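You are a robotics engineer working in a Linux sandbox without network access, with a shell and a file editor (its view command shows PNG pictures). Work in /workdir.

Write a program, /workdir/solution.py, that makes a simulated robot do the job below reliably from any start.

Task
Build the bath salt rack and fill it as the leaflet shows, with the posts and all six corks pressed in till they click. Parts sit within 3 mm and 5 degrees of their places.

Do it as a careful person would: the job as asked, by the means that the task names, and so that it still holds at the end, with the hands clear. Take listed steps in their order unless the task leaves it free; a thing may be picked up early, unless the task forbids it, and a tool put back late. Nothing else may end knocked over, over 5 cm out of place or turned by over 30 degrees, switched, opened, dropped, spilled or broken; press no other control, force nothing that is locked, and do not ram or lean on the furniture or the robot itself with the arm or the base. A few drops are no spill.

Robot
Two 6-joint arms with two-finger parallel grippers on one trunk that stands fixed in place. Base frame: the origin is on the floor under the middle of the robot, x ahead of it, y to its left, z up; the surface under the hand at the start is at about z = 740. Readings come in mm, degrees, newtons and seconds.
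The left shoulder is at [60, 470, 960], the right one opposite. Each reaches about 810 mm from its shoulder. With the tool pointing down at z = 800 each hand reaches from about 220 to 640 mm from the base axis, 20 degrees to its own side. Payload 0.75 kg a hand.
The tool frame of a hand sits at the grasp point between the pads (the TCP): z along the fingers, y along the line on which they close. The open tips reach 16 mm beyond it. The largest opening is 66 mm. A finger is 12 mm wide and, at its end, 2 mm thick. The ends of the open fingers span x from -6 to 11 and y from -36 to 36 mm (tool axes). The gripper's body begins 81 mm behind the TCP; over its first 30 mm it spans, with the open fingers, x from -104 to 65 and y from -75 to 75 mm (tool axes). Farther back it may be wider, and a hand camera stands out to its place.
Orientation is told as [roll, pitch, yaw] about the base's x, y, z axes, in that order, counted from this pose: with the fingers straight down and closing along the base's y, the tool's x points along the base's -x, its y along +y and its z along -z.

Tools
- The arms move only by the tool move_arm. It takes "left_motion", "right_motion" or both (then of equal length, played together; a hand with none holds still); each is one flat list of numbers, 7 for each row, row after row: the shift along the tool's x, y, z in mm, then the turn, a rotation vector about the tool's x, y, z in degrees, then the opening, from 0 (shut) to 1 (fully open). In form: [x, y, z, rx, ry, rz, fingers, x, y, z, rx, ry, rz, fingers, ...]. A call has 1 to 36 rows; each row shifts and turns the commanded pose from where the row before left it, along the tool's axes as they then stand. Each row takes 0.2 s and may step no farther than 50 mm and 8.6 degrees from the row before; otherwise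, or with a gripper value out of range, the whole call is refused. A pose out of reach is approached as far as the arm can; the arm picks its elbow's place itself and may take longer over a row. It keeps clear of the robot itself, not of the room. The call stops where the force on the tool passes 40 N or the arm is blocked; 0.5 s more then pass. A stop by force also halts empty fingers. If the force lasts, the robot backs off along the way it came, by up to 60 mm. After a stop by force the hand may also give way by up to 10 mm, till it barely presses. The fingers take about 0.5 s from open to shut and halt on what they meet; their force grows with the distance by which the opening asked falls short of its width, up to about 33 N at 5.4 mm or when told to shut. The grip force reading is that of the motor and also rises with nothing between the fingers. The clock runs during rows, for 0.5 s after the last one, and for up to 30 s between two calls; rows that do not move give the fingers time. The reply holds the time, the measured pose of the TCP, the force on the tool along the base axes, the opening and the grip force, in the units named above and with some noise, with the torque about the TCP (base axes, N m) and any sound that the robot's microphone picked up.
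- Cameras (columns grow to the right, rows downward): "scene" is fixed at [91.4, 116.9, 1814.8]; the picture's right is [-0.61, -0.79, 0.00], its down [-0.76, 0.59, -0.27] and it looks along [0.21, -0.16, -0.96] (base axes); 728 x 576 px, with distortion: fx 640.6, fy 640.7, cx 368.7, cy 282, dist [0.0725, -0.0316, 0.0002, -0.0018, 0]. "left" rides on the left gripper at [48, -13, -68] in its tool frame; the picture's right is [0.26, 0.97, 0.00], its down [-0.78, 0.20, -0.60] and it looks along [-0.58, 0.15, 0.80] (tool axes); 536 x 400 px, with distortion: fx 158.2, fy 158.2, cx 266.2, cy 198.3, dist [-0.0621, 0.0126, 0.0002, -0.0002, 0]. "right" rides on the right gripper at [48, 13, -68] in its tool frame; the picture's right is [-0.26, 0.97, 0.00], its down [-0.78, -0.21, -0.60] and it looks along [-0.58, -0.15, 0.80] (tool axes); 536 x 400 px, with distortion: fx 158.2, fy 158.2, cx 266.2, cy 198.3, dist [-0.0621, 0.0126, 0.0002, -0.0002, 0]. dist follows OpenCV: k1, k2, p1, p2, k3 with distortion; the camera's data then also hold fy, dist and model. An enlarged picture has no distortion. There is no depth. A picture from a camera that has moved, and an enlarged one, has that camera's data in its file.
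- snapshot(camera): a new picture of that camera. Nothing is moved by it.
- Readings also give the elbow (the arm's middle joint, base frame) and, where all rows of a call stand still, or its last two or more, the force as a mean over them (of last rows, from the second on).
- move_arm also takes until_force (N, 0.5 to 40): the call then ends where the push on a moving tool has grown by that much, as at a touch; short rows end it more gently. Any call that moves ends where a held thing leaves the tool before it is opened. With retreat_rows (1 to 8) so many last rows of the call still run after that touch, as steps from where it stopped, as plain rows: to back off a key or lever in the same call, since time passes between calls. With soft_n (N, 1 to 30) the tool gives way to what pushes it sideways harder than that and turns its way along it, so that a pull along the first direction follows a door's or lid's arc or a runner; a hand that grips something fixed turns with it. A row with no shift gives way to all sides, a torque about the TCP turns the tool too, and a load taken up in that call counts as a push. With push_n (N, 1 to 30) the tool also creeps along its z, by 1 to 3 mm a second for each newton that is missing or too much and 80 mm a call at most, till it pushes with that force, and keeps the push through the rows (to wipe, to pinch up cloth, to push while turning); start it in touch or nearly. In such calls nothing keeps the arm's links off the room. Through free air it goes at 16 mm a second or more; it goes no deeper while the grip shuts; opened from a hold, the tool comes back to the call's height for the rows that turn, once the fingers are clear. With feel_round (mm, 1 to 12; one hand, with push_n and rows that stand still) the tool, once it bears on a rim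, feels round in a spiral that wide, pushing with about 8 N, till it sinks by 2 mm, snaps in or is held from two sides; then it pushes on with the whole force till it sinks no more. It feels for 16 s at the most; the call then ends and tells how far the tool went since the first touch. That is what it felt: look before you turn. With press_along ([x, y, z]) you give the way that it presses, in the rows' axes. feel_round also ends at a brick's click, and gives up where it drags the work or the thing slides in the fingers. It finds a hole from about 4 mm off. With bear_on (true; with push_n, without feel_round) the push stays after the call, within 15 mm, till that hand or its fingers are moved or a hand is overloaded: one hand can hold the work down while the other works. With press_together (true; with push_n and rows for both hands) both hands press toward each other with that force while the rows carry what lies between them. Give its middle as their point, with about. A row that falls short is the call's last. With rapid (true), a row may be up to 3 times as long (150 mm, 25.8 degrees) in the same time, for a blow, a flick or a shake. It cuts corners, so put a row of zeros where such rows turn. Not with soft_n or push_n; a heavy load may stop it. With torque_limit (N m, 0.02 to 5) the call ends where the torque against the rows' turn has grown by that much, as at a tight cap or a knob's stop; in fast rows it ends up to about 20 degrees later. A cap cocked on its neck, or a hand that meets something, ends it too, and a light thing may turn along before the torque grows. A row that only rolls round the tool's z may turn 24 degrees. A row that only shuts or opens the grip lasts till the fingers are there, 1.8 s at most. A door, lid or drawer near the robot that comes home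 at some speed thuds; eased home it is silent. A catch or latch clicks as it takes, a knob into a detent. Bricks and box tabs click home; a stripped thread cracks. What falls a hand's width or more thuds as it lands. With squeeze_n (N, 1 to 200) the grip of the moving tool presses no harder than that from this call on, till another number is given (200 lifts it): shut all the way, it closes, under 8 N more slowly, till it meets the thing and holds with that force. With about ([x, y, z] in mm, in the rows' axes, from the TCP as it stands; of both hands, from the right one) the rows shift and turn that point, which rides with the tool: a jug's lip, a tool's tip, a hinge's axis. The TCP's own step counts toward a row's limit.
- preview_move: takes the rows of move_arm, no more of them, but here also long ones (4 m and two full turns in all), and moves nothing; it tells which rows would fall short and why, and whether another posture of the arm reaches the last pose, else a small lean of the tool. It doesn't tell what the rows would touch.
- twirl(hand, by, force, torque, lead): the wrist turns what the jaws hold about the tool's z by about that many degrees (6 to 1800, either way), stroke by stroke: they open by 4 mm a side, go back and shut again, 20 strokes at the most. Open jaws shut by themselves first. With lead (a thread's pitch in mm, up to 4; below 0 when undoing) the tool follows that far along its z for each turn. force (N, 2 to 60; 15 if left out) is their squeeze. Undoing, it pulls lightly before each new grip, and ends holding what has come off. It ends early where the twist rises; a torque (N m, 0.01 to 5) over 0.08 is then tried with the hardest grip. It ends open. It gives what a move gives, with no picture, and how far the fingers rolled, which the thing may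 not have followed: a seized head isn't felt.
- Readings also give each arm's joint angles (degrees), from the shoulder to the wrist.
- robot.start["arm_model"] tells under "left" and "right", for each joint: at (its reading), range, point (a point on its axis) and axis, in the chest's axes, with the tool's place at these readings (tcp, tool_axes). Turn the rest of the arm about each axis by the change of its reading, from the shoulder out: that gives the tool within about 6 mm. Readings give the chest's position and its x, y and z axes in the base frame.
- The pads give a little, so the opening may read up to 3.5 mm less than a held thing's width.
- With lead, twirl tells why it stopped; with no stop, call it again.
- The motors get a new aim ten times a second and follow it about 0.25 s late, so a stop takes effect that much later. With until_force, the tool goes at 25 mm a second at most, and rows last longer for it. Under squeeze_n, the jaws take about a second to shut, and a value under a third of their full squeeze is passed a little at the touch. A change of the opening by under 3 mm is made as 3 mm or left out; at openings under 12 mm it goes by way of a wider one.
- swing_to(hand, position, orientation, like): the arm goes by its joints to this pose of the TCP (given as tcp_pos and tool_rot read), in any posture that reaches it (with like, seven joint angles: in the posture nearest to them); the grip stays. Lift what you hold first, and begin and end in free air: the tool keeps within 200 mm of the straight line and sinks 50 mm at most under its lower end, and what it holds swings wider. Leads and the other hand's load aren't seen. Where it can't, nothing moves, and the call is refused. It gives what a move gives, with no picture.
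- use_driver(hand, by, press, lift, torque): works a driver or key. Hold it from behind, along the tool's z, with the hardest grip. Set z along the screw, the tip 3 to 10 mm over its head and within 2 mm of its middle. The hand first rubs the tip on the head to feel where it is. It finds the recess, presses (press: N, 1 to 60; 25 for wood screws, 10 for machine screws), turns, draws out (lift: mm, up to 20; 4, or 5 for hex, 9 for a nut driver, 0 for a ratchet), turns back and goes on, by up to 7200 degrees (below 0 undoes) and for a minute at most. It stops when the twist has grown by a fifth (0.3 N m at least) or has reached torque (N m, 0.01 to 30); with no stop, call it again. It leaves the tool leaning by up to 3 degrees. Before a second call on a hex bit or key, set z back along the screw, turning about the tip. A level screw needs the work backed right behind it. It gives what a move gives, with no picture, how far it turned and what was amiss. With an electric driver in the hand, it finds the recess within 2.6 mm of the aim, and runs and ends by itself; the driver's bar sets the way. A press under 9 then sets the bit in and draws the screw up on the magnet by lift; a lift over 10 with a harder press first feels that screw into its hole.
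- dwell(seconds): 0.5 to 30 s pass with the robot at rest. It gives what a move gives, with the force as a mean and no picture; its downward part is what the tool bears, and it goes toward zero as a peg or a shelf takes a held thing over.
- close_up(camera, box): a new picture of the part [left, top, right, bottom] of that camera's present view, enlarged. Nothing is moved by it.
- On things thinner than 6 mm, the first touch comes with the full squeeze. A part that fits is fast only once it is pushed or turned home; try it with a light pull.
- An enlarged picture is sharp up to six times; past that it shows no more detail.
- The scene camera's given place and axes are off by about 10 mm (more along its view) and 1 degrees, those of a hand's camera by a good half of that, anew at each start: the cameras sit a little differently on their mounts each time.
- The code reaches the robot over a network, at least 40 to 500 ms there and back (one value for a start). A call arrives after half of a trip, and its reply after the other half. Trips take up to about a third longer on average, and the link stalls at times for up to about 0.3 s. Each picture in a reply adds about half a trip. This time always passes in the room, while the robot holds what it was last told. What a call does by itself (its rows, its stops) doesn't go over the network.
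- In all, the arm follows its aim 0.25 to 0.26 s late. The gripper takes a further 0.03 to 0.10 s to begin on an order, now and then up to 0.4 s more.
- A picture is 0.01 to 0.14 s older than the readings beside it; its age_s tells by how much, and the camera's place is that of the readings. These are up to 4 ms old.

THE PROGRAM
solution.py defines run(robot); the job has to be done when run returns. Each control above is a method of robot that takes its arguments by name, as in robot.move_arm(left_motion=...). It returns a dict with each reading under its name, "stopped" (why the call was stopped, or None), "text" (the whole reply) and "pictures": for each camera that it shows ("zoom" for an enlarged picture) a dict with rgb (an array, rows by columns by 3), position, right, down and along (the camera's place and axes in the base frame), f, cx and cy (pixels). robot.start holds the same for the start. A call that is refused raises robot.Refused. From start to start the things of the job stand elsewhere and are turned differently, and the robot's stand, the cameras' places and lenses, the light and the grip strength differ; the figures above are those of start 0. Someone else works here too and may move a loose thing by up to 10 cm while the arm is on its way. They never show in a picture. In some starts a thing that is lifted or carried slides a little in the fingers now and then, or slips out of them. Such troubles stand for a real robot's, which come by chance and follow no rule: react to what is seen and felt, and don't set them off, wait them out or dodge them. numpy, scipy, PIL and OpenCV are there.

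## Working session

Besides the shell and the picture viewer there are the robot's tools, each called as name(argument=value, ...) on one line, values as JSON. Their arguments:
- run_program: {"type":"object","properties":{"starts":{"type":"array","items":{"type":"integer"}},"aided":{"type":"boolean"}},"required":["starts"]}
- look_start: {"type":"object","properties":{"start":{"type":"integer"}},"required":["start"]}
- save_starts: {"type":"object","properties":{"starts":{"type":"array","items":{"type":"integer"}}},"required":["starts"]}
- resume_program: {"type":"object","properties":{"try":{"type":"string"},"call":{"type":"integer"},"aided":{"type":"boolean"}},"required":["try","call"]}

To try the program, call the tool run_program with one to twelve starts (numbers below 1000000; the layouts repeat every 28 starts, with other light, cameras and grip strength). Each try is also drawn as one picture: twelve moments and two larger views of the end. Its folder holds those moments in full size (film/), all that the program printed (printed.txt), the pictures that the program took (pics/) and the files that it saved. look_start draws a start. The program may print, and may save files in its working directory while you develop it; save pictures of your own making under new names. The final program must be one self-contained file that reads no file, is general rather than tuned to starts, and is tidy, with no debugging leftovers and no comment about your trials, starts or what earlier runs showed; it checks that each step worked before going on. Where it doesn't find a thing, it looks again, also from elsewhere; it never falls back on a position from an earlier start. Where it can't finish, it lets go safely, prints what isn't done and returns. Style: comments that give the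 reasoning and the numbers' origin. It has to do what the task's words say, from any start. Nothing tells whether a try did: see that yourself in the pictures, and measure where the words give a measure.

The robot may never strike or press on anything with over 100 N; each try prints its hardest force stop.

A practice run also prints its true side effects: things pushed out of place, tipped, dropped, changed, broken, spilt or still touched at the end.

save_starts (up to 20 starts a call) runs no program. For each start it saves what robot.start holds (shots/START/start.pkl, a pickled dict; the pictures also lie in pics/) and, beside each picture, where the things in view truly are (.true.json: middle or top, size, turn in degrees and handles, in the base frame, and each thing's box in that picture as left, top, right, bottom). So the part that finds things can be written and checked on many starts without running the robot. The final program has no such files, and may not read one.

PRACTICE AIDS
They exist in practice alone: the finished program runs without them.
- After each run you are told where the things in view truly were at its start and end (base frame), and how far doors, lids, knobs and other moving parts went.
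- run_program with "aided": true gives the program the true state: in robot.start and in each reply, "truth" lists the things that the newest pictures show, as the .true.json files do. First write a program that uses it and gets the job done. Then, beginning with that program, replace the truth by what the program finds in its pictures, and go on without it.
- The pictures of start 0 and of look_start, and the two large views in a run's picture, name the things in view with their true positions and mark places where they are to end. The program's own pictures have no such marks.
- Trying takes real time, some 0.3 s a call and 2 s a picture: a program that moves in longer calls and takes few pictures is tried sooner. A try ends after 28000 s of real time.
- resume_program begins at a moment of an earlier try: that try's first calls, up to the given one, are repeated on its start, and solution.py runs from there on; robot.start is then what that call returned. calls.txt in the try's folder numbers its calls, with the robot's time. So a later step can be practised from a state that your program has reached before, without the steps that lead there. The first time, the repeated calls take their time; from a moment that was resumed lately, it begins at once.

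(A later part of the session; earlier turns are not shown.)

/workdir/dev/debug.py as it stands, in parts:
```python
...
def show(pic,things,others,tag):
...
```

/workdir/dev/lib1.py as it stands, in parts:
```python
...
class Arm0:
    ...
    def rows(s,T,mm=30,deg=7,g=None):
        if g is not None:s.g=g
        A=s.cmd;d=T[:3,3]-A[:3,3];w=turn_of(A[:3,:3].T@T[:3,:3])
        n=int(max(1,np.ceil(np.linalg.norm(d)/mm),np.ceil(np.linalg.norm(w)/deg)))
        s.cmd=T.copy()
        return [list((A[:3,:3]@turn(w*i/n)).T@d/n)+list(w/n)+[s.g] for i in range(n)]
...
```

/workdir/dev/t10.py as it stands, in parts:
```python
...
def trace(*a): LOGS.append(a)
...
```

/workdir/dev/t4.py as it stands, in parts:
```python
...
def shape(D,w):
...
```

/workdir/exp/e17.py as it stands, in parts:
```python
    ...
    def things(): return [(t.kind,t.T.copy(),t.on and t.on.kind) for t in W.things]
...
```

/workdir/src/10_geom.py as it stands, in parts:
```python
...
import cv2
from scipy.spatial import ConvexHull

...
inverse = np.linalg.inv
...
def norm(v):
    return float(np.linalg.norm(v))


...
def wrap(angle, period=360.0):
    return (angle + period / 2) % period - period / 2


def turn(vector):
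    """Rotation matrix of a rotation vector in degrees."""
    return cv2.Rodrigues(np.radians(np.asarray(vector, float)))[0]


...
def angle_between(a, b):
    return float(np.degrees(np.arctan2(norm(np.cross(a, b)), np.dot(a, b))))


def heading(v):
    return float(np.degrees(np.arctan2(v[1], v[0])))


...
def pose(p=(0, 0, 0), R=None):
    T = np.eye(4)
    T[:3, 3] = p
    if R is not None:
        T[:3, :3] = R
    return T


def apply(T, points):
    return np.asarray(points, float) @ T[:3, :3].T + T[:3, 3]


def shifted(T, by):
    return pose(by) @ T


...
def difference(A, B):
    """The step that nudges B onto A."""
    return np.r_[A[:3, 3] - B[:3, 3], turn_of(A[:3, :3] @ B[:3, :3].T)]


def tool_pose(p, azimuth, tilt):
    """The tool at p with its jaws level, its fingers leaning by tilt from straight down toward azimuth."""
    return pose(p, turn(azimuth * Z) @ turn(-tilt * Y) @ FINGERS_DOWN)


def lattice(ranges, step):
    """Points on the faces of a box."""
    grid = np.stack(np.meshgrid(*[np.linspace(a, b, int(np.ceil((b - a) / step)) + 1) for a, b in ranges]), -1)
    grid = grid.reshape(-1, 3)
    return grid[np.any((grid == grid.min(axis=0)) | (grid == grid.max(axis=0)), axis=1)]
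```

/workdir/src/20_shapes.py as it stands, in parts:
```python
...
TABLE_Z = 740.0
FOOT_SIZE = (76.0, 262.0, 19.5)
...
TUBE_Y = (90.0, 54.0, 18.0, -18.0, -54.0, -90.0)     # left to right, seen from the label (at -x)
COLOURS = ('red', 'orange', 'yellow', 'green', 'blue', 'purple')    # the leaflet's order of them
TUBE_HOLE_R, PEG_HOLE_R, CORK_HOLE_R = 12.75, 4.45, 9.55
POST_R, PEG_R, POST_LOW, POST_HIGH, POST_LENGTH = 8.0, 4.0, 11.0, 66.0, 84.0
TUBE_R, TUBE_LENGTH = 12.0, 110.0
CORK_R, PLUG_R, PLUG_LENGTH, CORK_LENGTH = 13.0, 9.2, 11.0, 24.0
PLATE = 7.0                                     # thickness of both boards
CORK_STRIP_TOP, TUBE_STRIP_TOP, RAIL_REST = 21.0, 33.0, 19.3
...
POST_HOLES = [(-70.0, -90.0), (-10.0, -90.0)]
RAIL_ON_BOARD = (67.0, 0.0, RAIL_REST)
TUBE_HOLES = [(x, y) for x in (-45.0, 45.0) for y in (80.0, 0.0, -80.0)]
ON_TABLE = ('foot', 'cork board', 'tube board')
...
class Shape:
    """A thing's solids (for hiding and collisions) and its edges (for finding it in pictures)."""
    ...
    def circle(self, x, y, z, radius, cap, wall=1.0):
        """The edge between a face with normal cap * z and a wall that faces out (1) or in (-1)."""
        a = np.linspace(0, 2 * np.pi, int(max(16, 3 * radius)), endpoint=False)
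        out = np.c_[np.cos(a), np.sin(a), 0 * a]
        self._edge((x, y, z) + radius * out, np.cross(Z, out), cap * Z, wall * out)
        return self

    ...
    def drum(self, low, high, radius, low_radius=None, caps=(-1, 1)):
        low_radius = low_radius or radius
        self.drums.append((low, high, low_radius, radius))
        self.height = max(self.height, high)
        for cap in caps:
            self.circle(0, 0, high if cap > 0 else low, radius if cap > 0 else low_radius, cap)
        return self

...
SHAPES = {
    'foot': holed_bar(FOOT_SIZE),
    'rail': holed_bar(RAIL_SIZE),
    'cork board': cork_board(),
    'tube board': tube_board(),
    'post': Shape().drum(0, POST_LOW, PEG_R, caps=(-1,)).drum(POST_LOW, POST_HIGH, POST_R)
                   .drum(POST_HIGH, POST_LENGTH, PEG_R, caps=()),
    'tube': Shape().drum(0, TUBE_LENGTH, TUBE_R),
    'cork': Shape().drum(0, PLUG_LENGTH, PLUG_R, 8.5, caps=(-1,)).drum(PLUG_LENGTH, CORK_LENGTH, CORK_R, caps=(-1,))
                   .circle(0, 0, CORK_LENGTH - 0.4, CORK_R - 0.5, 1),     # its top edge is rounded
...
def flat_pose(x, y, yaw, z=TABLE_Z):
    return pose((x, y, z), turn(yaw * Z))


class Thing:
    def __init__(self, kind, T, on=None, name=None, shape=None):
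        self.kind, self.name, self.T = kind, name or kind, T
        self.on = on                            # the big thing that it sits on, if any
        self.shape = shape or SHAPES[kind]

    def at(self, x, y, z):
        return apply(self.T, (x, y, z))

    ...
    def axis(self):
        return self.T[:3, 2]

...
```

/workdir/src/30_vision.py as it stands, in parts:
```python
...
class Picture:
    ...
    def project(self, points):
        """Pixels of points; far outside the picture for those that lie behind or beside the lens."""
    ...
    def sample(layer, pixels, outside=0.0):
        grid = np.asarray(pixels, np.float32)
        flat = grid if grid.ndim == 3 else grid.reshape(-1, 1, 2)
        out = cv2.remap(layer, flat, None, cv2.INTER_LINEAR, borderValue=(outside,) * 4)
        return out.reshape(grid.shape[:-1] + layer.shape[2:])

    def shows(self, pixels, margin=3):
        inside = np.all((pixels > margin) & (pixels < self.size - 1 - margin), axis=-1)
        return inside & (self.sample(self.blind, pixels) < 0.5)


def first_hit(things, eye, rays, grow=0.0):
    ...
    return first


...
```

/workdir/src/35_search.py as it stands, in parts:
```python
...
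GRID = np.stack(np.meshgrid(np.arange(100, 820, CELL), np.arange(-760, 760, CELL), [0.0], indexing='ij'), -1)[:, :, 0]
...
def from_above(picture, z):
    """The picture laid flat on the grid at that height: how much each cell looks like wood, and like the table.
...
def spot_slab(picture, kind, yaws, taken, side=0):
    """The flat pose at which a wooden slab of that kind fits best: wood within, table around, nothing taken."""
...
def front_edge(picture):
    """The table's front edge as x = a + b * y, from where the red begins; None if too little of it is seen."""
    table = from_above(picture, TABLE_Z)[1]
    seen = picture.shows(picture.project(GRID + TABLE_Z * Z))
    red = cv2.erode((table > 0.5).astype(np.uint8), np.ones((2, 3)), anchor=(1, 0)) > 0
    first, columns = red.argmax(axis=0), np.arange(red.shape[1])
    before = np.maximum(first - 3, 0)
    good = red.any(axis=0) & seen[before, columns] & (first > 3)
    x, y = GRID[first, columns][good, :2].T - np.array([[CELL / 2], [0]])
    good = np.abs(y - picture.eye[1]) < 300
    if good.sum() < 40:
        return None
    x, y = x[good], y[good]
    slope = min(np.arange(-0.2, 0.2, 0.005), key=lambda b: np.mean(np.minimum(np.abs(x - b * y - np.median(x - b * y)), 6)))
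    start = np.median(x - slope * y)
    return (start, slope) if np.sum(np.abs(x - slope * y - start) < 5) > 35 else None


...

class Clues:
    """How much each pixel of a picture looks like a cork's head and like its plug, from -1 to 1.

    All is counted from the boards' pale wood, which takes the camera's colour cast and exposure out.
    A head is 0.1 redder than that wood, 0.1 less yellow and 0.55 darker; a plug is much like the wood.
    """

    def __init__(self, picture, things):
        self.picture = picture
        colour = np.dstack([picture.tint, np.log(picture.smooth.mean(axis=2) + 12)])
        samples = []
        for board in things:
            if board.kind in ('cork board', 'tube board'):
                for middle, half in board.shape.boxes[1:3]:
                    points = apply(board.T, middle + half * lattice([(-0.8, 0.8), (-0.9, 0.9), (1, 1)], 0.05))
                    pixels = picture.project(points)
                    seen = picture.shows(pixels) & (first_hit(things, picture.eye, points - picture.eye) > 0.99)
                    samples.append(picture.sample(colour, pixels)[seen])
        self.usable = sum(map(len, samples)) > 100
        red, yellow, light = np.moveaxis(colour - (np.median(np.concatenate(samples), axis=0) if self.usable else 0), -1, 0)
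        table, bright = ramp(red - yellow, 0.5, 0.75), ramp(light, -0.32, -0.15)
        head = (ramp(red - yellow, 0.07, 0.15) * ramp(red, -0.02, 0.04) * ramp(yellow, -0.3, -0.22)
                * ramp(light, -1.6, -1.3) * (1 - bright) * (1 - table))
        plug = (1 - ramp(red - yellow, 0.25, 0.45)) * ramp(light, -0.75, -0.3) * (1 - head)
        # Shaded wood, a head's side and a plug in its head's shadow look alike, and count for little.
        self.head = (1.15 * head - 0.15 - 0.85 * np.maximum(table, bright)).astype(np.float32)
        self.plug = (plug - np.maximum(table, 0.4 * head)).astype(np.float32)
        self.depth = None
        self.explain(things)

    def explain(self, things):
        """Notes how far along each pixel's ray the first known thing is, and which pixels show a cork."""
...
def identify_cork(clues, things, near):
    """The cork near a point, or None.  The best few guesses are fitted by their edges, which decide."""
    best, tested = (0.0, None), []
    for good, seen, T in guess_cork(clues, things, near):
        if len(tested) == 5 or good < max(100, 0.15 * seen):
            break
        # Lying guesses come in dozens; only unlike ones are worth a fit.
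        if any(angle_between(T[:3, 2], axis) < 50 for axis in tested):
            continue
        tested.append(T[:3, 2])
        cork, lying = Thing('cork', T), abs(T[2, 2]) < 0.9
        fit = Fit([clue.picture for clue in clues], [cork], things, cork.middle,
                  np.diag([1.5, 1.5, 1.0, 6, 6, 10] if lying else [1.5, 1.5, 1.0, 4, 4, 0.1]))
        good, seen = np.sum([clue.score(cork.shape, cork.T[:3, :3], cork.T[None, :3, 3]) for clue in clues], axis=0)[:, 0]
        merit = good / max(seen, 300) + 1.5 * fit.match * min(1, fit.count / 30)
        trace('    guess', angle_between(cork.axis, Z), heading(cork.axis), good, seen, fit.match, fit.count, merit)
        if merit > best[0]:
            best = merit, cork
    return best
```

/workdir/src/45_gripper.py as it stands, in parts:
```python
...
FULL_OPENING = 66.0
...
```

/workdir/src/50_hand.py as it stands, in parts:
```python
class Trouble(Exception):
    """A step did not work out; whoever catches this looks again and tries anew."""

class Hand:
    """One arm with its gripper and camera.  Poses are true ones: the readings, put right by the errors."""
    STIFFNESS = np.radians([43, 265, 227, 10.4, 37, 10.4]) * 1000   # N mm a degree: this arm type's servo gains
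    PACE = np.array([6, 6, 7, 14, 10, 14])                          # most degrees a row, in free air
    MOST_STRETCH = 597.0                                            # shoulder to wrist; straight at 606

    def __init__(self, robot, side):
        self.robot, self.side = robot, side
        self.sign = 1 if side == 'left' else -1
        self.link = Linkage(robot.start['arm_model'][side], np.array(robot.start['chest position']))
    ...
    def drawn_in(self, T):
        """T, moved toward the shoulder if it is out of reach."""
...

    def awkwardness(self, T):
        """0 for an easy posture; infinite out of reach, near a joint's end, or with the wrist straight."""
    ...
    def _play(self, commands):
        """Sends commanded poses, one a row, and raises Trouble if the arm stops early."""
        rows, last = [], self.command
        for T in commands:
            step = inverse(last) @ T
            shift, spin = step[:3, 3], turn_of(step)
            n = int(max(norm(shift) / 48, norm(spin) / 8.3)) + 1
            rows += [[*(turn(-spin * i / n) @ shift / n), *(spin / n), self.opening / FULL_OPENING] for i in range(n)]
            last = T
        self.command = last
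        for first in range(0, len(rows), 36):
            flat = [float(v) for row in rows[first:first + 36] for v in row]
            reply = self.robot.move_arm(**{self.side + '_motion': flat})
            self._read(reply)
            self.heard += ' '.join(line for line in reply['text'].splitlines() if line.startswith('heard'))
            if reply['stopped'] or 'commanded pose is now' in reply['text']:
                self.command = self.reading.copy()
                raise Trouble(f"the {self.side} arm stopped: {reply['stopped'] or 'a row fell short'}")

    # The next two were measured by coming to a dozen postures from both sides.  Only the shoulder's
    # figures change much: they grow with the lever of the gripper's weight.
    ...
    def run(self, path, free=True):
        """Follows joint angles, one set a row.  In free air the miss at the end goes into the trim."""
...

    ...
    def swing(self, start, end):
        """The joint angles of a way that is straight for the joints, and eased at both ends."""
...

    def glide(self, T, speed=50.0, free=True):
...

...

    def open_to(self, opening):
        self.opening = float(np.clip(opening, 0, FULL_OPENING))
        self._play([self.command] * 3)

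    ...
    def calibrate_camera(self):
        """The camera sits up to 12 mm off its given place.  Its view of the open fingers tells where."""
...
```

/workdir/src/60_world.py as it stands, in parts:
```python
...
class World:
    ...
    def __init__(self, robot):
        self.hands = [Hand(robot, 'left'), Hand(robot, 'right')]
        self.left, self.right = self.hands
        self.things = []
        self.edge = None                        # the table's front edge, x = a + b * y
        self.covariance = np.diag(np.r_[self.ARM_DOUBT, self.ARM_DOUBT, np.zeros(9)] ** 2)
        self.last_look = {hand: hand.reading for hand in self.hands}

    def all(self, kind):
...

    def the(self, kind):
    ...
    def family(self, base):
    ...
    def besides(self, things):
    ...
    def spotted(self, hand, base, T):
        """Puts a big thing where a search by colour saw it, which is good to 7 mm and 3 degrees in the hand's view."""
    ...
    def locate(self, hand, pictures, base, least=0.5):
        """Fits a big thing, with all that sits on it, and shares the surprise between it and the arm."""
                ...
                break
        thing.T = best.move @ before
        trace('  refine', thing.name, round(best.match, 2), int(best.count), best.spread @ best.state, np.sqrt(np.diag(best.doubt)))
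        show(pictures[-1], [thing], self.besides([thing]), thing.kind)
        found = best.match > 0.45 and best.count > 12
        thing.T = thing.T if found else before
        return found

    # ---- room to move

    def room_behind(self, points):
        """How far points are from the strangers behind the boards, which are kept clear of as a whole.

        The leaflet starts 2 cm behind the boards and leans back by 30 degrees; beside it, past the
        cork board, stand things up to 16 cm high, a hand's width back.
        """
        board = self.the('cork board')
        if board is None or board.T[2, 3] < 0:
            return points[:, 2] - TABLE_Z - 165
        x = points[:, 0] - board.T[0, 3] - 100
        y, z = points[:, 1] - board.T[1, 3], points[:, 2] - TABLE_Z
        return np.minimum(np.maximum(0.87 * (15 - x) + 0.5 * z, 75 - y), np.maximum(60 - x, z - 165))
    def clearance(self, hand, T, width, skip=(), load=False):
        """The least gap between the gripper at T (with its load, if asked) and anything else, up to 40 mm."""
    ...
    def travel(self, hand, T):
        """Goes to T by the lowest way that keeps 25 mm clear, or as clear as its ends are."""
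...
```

```bash
cd /workdir; python3 - <<'E'
s=open('src/20_shapes.py').read()
s=s.replace("""                   .drum(POST_HIGH, POST_LENGTH, PEG_R, caps=()),
    'tube': Shape().drum(0, TUBE_LENGTH, TUBE_R),
""","""                   .drum(POST_HIGH, POST_LENGTH - 4, PEG_R, caps=()).drum(POST_LENGTH - 4, POST_LENGTH, 3.0, PEG_R, caps=()),
    'tube': Shape().drum(0, TUBE_LENGTH, TUBE_R, caps=(1,)).circle(0, 0, TUBE_LENGTH, TUBE_R - 2, 1, -1)
                   .circle(0, 0, 0.6, TUBE_R - 0.7, -1),
""")
s=s.replace("""COLOURS = ('red', 'orange', 'yellow', 'green', 'blue', 'purple')    # the leaflet's order of them
""","""# The leaflet's order of the salts, with each one's place on the colour wheel.
HUES = {'red': 0, 'orange': 30, 'yellow': 55, 'green': 115, 'blue': 205, 'purple': 275}
""")
s=s.replace("TUBE_R, TUBE_LENGTH = 12.0, 110.0\n","TUBE_R, TUBE_LENGTH, SALT_LEVEL = 12.0, 110.0, 91.0\n")
s+='''
class Seat:
    """A place on a big thing.  mouths: how far above it a part is when its end meets each hole on its way."""

    def __init__(self, base, local, mouths=(), tube=None):
        self.base, self.local, self.mouths, self.tube = base, local, mouths, tube

    @property
    def T(self):
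        if self.tube:                           # a cork goes where its tube's rim is, which has some play
            return pose(self.tube.at(0, 0, TUBE_LENGTH - PLUG_LENGTH), self.base.T[:3, :3])
        return self.base.T @ self.local


'''
open('src/20_shapes.py','w').write(s)
s=open('src/10_geom.py').read()
s=s.replace("from scipy.spatial import ConvexHull","from scipy.optimize import linear_sum_assignment\nfrom scipy.spatial import ConvexHull")
open('src/10_geom.py','w').write(s)

s=open('src/50_hand.py').read()
s=s.replace('''class Hand:
''','''class Lost(Trouble):
    def __init__(self, thing):
        super().__init__(f'the {thing.name} is not where it was')
        self.thing = thing


class Hand:
''')
s=s.replace("""            reply = self.robot.move_arm(**{self.side + '_motion': flat})
""","""            try:
                reply = self.robot.move_arm(**{self.side + '_motion': flat})
            except self.robot.Refused as refusal:
                self.command = sent
                raise Trouble(f'the {self.side} arm refused: {refusal}')
            for row in rows[first:first + 36]:
                sent = sent @ pose(row[:3], turn(row[3:6]))
""").replace("        self.command = last\n        for first","        self.command, sent = last, self.command\n        for first")
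s=s.replace("""    def open_to(self, opening):""","""    def rise(self, by, speed=50.0):
        self.glide(self.drawn_in(shifted(self.T, by * Z)), speed, free=False)

    def open_to(self, opening):""")
open('src/50_hand.py','w').write(s)

s=open('src/60_world.py').read()
s=s.replace("""        self.edge = None                        # the table's front edge, x = a + b * y
""","""        self.edge = None                        # the table's front edge, as a pose on the cork board
""")
s=s.replace('''    # ---- room to move
''','''    # ---- room to move

    def on_table(self, points):
        """How far points lie within the table's front edge."""
        return apply(inverse(self.the('cork board').T @ self.edge), points)[..., 0]
''')
open('src/60_world.py','w').write(s)

s=open('src/35_search.py').read()
s=s.replace('''    """The table's front edge as x = a + b * y, from where the red begins; None if too little of it is seen."""''','''    """A pose on the table's front edge, facing inward, from where the red begins; None if little of it is seen."""''')
s=s.replace("""    return (start, slope) if np.sum(np.abs(x - slope * y - start) < 5) > 35 else None""",
"""    return flat_pose(start, 0, -heading((1, slope))) if np.sum(np.abs(x - slope * y - start) < 5) > 35 else None""")
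s=s.replace('''class Clues:''','''def strip_points(board):
    """Points on the tops of a board's two strips."""
    return np.concatenate([apply(board.T, middle + half * lattice([(-0.8, 0.8), (-0.9, 0.9), (1, 1)], 0.05))
                           for middle, half in board.shape.boxes[1:3]])


def wood_colour(picture, colour, things):
    """The median colour of the boards' pale wood in a picture, or None if they are out of view."""
    points = np.concatenate([strip_points(thing) for thing in things if thing.kind.endswith('board')])
    pixels = picture.project(points)
    seen = picture.shows(pixels) & (first_hit(things, picture.eye, points - picture.eye) > 0.99)
    return np.median(picture.sample(colour, pixels)[seen], axis=0) if seen.sum() > 60 else None


def salt_hue(picture, tube, things):
    """The hue of a tube's salt, which shows its true colour only through the mouth; None if that is hidden."""
    points = apply(tube.T, [(x, y, SALT_LEVEL) for x in range(-8, 9) for y in range(-8, 9) if np.hypot(x, y) <= 8])
    mouth = points + (picture.eye - points) * (TUBE_LENGTH - SALT_LEVEL) / (picture.eye - points)[:, 2:]
    pixels, wood = picture.project(points), wood_colour(picture, picture.tint, things)
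    seen = picture.shows(pixels) & (np.linalg.norm(mouth - tube.at(0, 0, TUBE_LENGTH), axis=1) < 8.5)
    if seen.sum() < 20 or wood is None:
        return None
    # Under white light the wood's tint is 0.2 and 0.35; what differs from that is the camera's cast.
    red, yellow = np.median(picture.sample(picture.tint, pixels)[seen], axis=0) - wood + (0.2, 0.35)
    return heading((red + yellow / 2, 0.866 * yellow))


class Clues:''')
a=s.index("        samples = []\n");b=s.index("        table, bright")
s=s[:a]+'''        wood = wood_colour(picture, colour, things)
        self.usable = wood is not None
        red, yellow, light = np.moveaxis(colour - (wood if self.usable else 0), -1, 0)
'''+s[b:]
s=s.replace('''"""The cork near a point, or None.  The best few guesses are fitted by their edges, which decide."""''','''"""The cork near a point and its merit: about 2 for a clear one, under 0.9 for other things.

    The best few guesses are fitted by their edges, which decide.
    """''')
open('src/35_search.py','w').write(s)
E
cat > src/65_survey.py <<'E'
# ----------------------------------------------------------------------------------------------
# Finding things.
# ----------------------------------------------------------------------------------------------
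def around(thing, margin):
    """The corners of a box round a thing, for framing it."""
    points = apply(thing.T, thing.shape.fixed[:, 0])
    return lattice(np.c_[points.min(axis=0) - margin, points.max(axis=0) + margin], 1e3)


def stock_of(board):
    """What a board holds in places of its own.  Each is checked before it is taken."""
    if board.kind == 'tube board':
        return [Thing('tube', board.T @ pose((x, y, PLATE)), board) for x, y in TUBE_HOLES]
    if board.kind == 'cork board':
        return ([Thing('post', board.T @ pose((x, y, CORK_STRIP_TOP - POST_LOW)), board) for x, y in POST_HOLES]
                + [Thing('rail', board.T @ pose(RAIL_ON_BOARD), board)])
    return []


class Scout:
    # Points to look at, within the arms' reach: for a board (mirrored for the right one) and for the foot.
    LOOKOUTS = {'tube board': [(420, 280), (480, 160), (380, 380), (520, 300)],
                'cork board': [(420, -280), (480, -160), (380, -380), (520, -300)],
                'foot': [(440, -60), (440, 60), (380, -120), (380, 120), (500, -120), (500, 120)]}
    # Views for loose corks: a point on the cork board, and the tool's azimuth and tilt.
    CORK_VIEWS = [((-50, 20), 0, 15), ((-30, 110), 40, 20), ((70, 0), 0, 0), ((-40, -150), -20, 10),
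                  ((-40, 260), 40, 15), ((60, 200), 40, 10), ((-60, 380), 50, 25)]

    def __init__(self, world):
        self.world = world

    def park(self, hand):
        """Takes a hand out of the other's way, in front of its own shoulder.  A load stays upright."""
        T = tool_pose((260, hand.sign * 500, 1040), 0, 0)
        if hand.held:
            R = turn(-heading(hand.T[:, 2] - 0.2 * hand.T[:, 0]) * Z) @ hand.T[:3, :3]
            T = pose(T[:3, 3] + (60 + hand.link.hand * R[0, 2]) * X, R)
        if norm(difference(T, hand.T)[:3]) > 40:
            self.world.travel(hand, T)

    def make_way(self, hand):
        self.park(self.world.hands[hand is self.world.left])

    def face(self, hand, point, distance, azimuth=0, tilt=10):
        """Takes an empty hand's camera to that distance from a point, which it then sees beside the fingers.

        They leave the view free from 16 degrees behind the tool's axis to 28 degrees ahead of it.
        """
        options = []
        for a in azimuth + np.arange(-40, 41, 20):
            for t in range(0, 55, 5):
                eye = point - distance * tool_pose(point, a, t + 6)[:3, 2]
                T = tool_pose(eye, a, t) @ pose(-hand.mount[:3, 3])
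                options.append((hand.awkwardness(T) + abs(a - azimuth) / 40 + abs(t - tilt) / 15, T))
        for cost, T in sorted(options, key=lambda option: option[0]):
            if cost < np.inf and not hand.held and self.world.clearance(hand, T, FULL_OPENING) > 25:
                self.make_way(hand)
                hand.opening = FULL_OPENING
                self.world.travel(hand, T)
                return True
        return False

    # ---- the big things

    def prepare(self):
        """Raises both hands clear of the table, and measures their cameras' places."""
        for hand in self.world.hands:
            hand.run(hand.swing(hand.T, tool_pose((300, hand.sign * 300, 1120), 0, 15)))
        for hand in self.world.hands:
            for tilt in (0, 25, 10):
                if hand.calibrate_camera():
                    break
                hand.run(hand.swing(hand.T, tool_pose((300, hand.sign * (300 + 4 * tilt), 1100), 0, tilt)))

    def find_big(self, kind):
        """Searches for a board or the foot from one lookout after another, and measures it from close by."""
        world, base = self.world, self.world.the(kind)
        if base is None:
            base = Thing(kind, pose(-1000 * Z))
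            world.things += [base] + stock_of(base)
        for x, y in self.LOOKOUTS[kind]:
            hand, side = world.left if y > 0 else world.right, np.sign(y) * (kind != 'foot')
            if not self.face(hand, np.array([x, y, TABLE_Z]), 450, 0, 15):
                continue
            picture = hand.picture()
            others = [thing for thing in world.things if thing.kind in ON_TABLE and thing is not base]
            score, T = spot_slab(picture, kind, range(-40, 41, 4) if side else range(-90, 90, 4), others, side)
            trace('spot', kind, float(score), T[:2, 3], heading(T[:, 0]))
            if score < 0.35:
                continue
            world.spotted(hand, base, T @ pose(R=turn(180 * Z * (T[:3, 0] @ base.T[:3, 0] < 0))))
            if world.locate(hand, [picture], base, 0.45) and self.face(hand, base.middle, 330):
                picture = hand.picture(around(base, 15))
                if world.locate(hand, [picture], base, 0.55) and (side or self._turn_label(picture, base)):
                    return picture
        raise Trouble(f'the {kind} is not to be found')

    def _turn_label(self, picture, foot):
        """Turns the bare foot's frame round if its white label lies at +x.  Its wood is 0.7 more tinted."""
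        if self.world.family(foot) != [foot]:
            return True
        tints = []
        for x in (-26, 26):
            pixels = picture.project(apply(foot.T, [(x, y, FOOT_SIZE[2]) for y in range(-36, 37, 2)]))
            seen = picture.shows(pixels)
            tints.append(np.median(picture.sample(picture.tint, pixels)[seen].sum(axis=1)) if seen.sum() > 12 else np.nan)
        if tints[0] > tints[1]:
            foot.T = foot.T @ pose(R=turn(180 * Z))
        return abs(tints[0] - tints[1]) > 0.3

    def name_tubes(self, picture):
        """Gives each tube its salt's name, looking from right above those that this picture doesn't show."""
        world, tubes = self.world, self.world.all('tube')
        hues = [salt_hue(picture, tube, world.things) for tube in tubes]
        for i, tube in list(enumerate(tubes)) * 2:
            if hues[i] is None and self.face(world.left, tube.at(0, 0, TUBE_LENGTH), 220, -20, 5):
                picture = world.left.picture(around(tube.on, 15))
                if world.locate(world.left, [picture], tube.on):
                    hues = [salt_hue(picture, t, world.things) if hue is None else hue for t, hue in zip(tubes, hues)]
        if None in hues:
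            raise Trouble('the colours of the salts are not seen')
        misses = np.abs(wrap(np.subtract.outer(hues, list(HUES.values()))))
        trace('hues', np.array(hues))
        for i, k in zip(*linear_sum_assignment(misses ** 2)):
            tubes[i].name = list(HUES)[k] + ' tube'

    def find_edge(self):
        world, board = self.world, self.world.the('cork board')
        for x, y in ((-120, 200), (-160, 100), (-200, 0), (-260, 0)):
            if self.face(world.right, board.at(x, y, 0), 330, 0, 5):
                picture = world.right.picture()
                edge = front_edge(picture) if world.locate(world.right, [picture], board) else None
                if edge is not None:
                    world.edge = inverse(board.T) @ edge
                    return
        raise Trouble("the table's edge is not to be found")

    # ---- corks

    def loose_corks(self):
        """Those on the table count as sitting on the cork board too, since they are measured from it."""
        return [cork for cork in self.world.all('cork') if cork.on is self.world.the('cork board')]

    def _clues(self, point, distance, azimuth, tilt, reach):
        """Goes to look at a point, and returns what a picture of so many mm round it says, if anything."""
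        world, hand, board = self.world, self.world.right, self.world.the('cork board')
        if not self.face(hand, point, distance, azimuth, tilt):
            return None
        pictures = [hand.picture(point + lattice([(-reach, reach)] * 2 + [(0, 0)], 1e3))]
        for _ in range(2):
            if world.locate(hand, pictures, board):
                clues = next((c for c in (Clues(p, world.things) for p in pictures) if c.usable), None)
                if clues:
                    return clues
            pictures.append(hand.picture())
        return None

    def find_corks(self):
        """Forgets the loose corks and searches for them anew, view by view, until all six are known."""
        world, board, views = self.world, self.world.the('cork board'), []
        world.things = world.besides(self.loose_corks())
        for (x, y), azimuth, tilt in self.CORK_VIEWS:
            before = board.T
            clues = self._clues(board.at(x, y, 10), 330, azimuth, tilt, 170)
            for old in views:
                old.picture.T = board.T @ inverse(before) @ old.picture.T
            views += [clues] if clues else []
            tried = []
            while len(views) > 1 and len(world.all('cork')) < 6 and len(tried) < 16:
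                blobs = [(size, near) for view in views for size, near in view.blobs()
                         if size > 2.5 and all(norm(near - old) > 9 for old in tried) and near[2] < TABLE_Z + 70
                         and world.on_table(near) > -8 and world.room_behind(near[None])[0] > 5]
                if not blobs:
                    break
                tried.append(max(blobs, key=lambda blob: blob[0])[1])
                merit, cork = identify_cork(views, world.things, tried[-1])
                if merit > 1.0:
                    trace('CORK', merit, cork.middle, angle_between(cork.axis, Z), heading(cork.axis))
                    cork.on, cork.sure = board, merit > 1.7 and cork.axis[2] > 0.995
                    world.things.append(cork)
                    for view in views:
                        view.explain([cork])
            if len(world.all('cork')) == 6:
                break
        for view in views: show(view.picture, world.all('cork'), world.besides(world.all('cork')), 'corks')

    def examine(self, cork):
        """Makes sure from close by how a cork lies."""
        world, board = self.world, self.world.the('cork board')
        near, views = apply(inverse(board.T), cork.middle), []
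        world.things.remove(cork)
        for azimuth in (-25, 35):
            before = board.T
            clues = self._clues(board.at(*near), 190, azimuth, 15, 75)
            for old in views:
                old.picture.T = board.T @ inverse(before) @ old.picture.T
            views += [clues] if clues else []
        merit, found = identify_cork(views, world.things, board.at(*near)) if views else (0, None)
        if merit < 1.0:
            raise Lost(cork)
        cork.T, cork.sure = found.T, True
        world.things.append(cork)
        trace('EXAMINED', merit, cork.middle, angle_between(cork.axis, Z), heading(cork.axis))
        show(views[-1].picture, [cork], world.besides([cork]), 'examined')

    def free_spot(self):
        """A point on the cork board's far side from the rack, with nothing but table 5 cm round it."""
        world, hand, board = self.world, self.world.right, self.world.the('cork board')
        for tilt in (5, 20):
            if self.face(hand, board.at(-30, -200, 0), 300, 0, tilt):
                picture = hand.picture()
                if world.locate(hand, [picture], board):
                    table = from_above(picture, TABLE_Z)[1]
                    for x, y in ((x, y) for y in (-200, -270, -340) for x in (-70, 0, 70)):
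                        spot = board.at(x, y, 0)
                        if np.mean(table[np.linalg.norm((GRID - spot)[..., :2], axis=-1) < 50]) > 0.97:
                            return np.array([x, y, 0.0])
        raise Trouble('there is no free spot on the table')


E
python3 - <<'E'
s=open('/workdir/src/20_shapes.py').read()
s=s.replace("""        self.shape = shape or SHAPES[kind]
""","""        self.shape = shape or SHAPES[kind]
        self.sure = True                        # whether it is known well enough how it lies
""")
open('/workdir/src/20_shapes.py','w').write(s)
E
```

```text
(no output)
```

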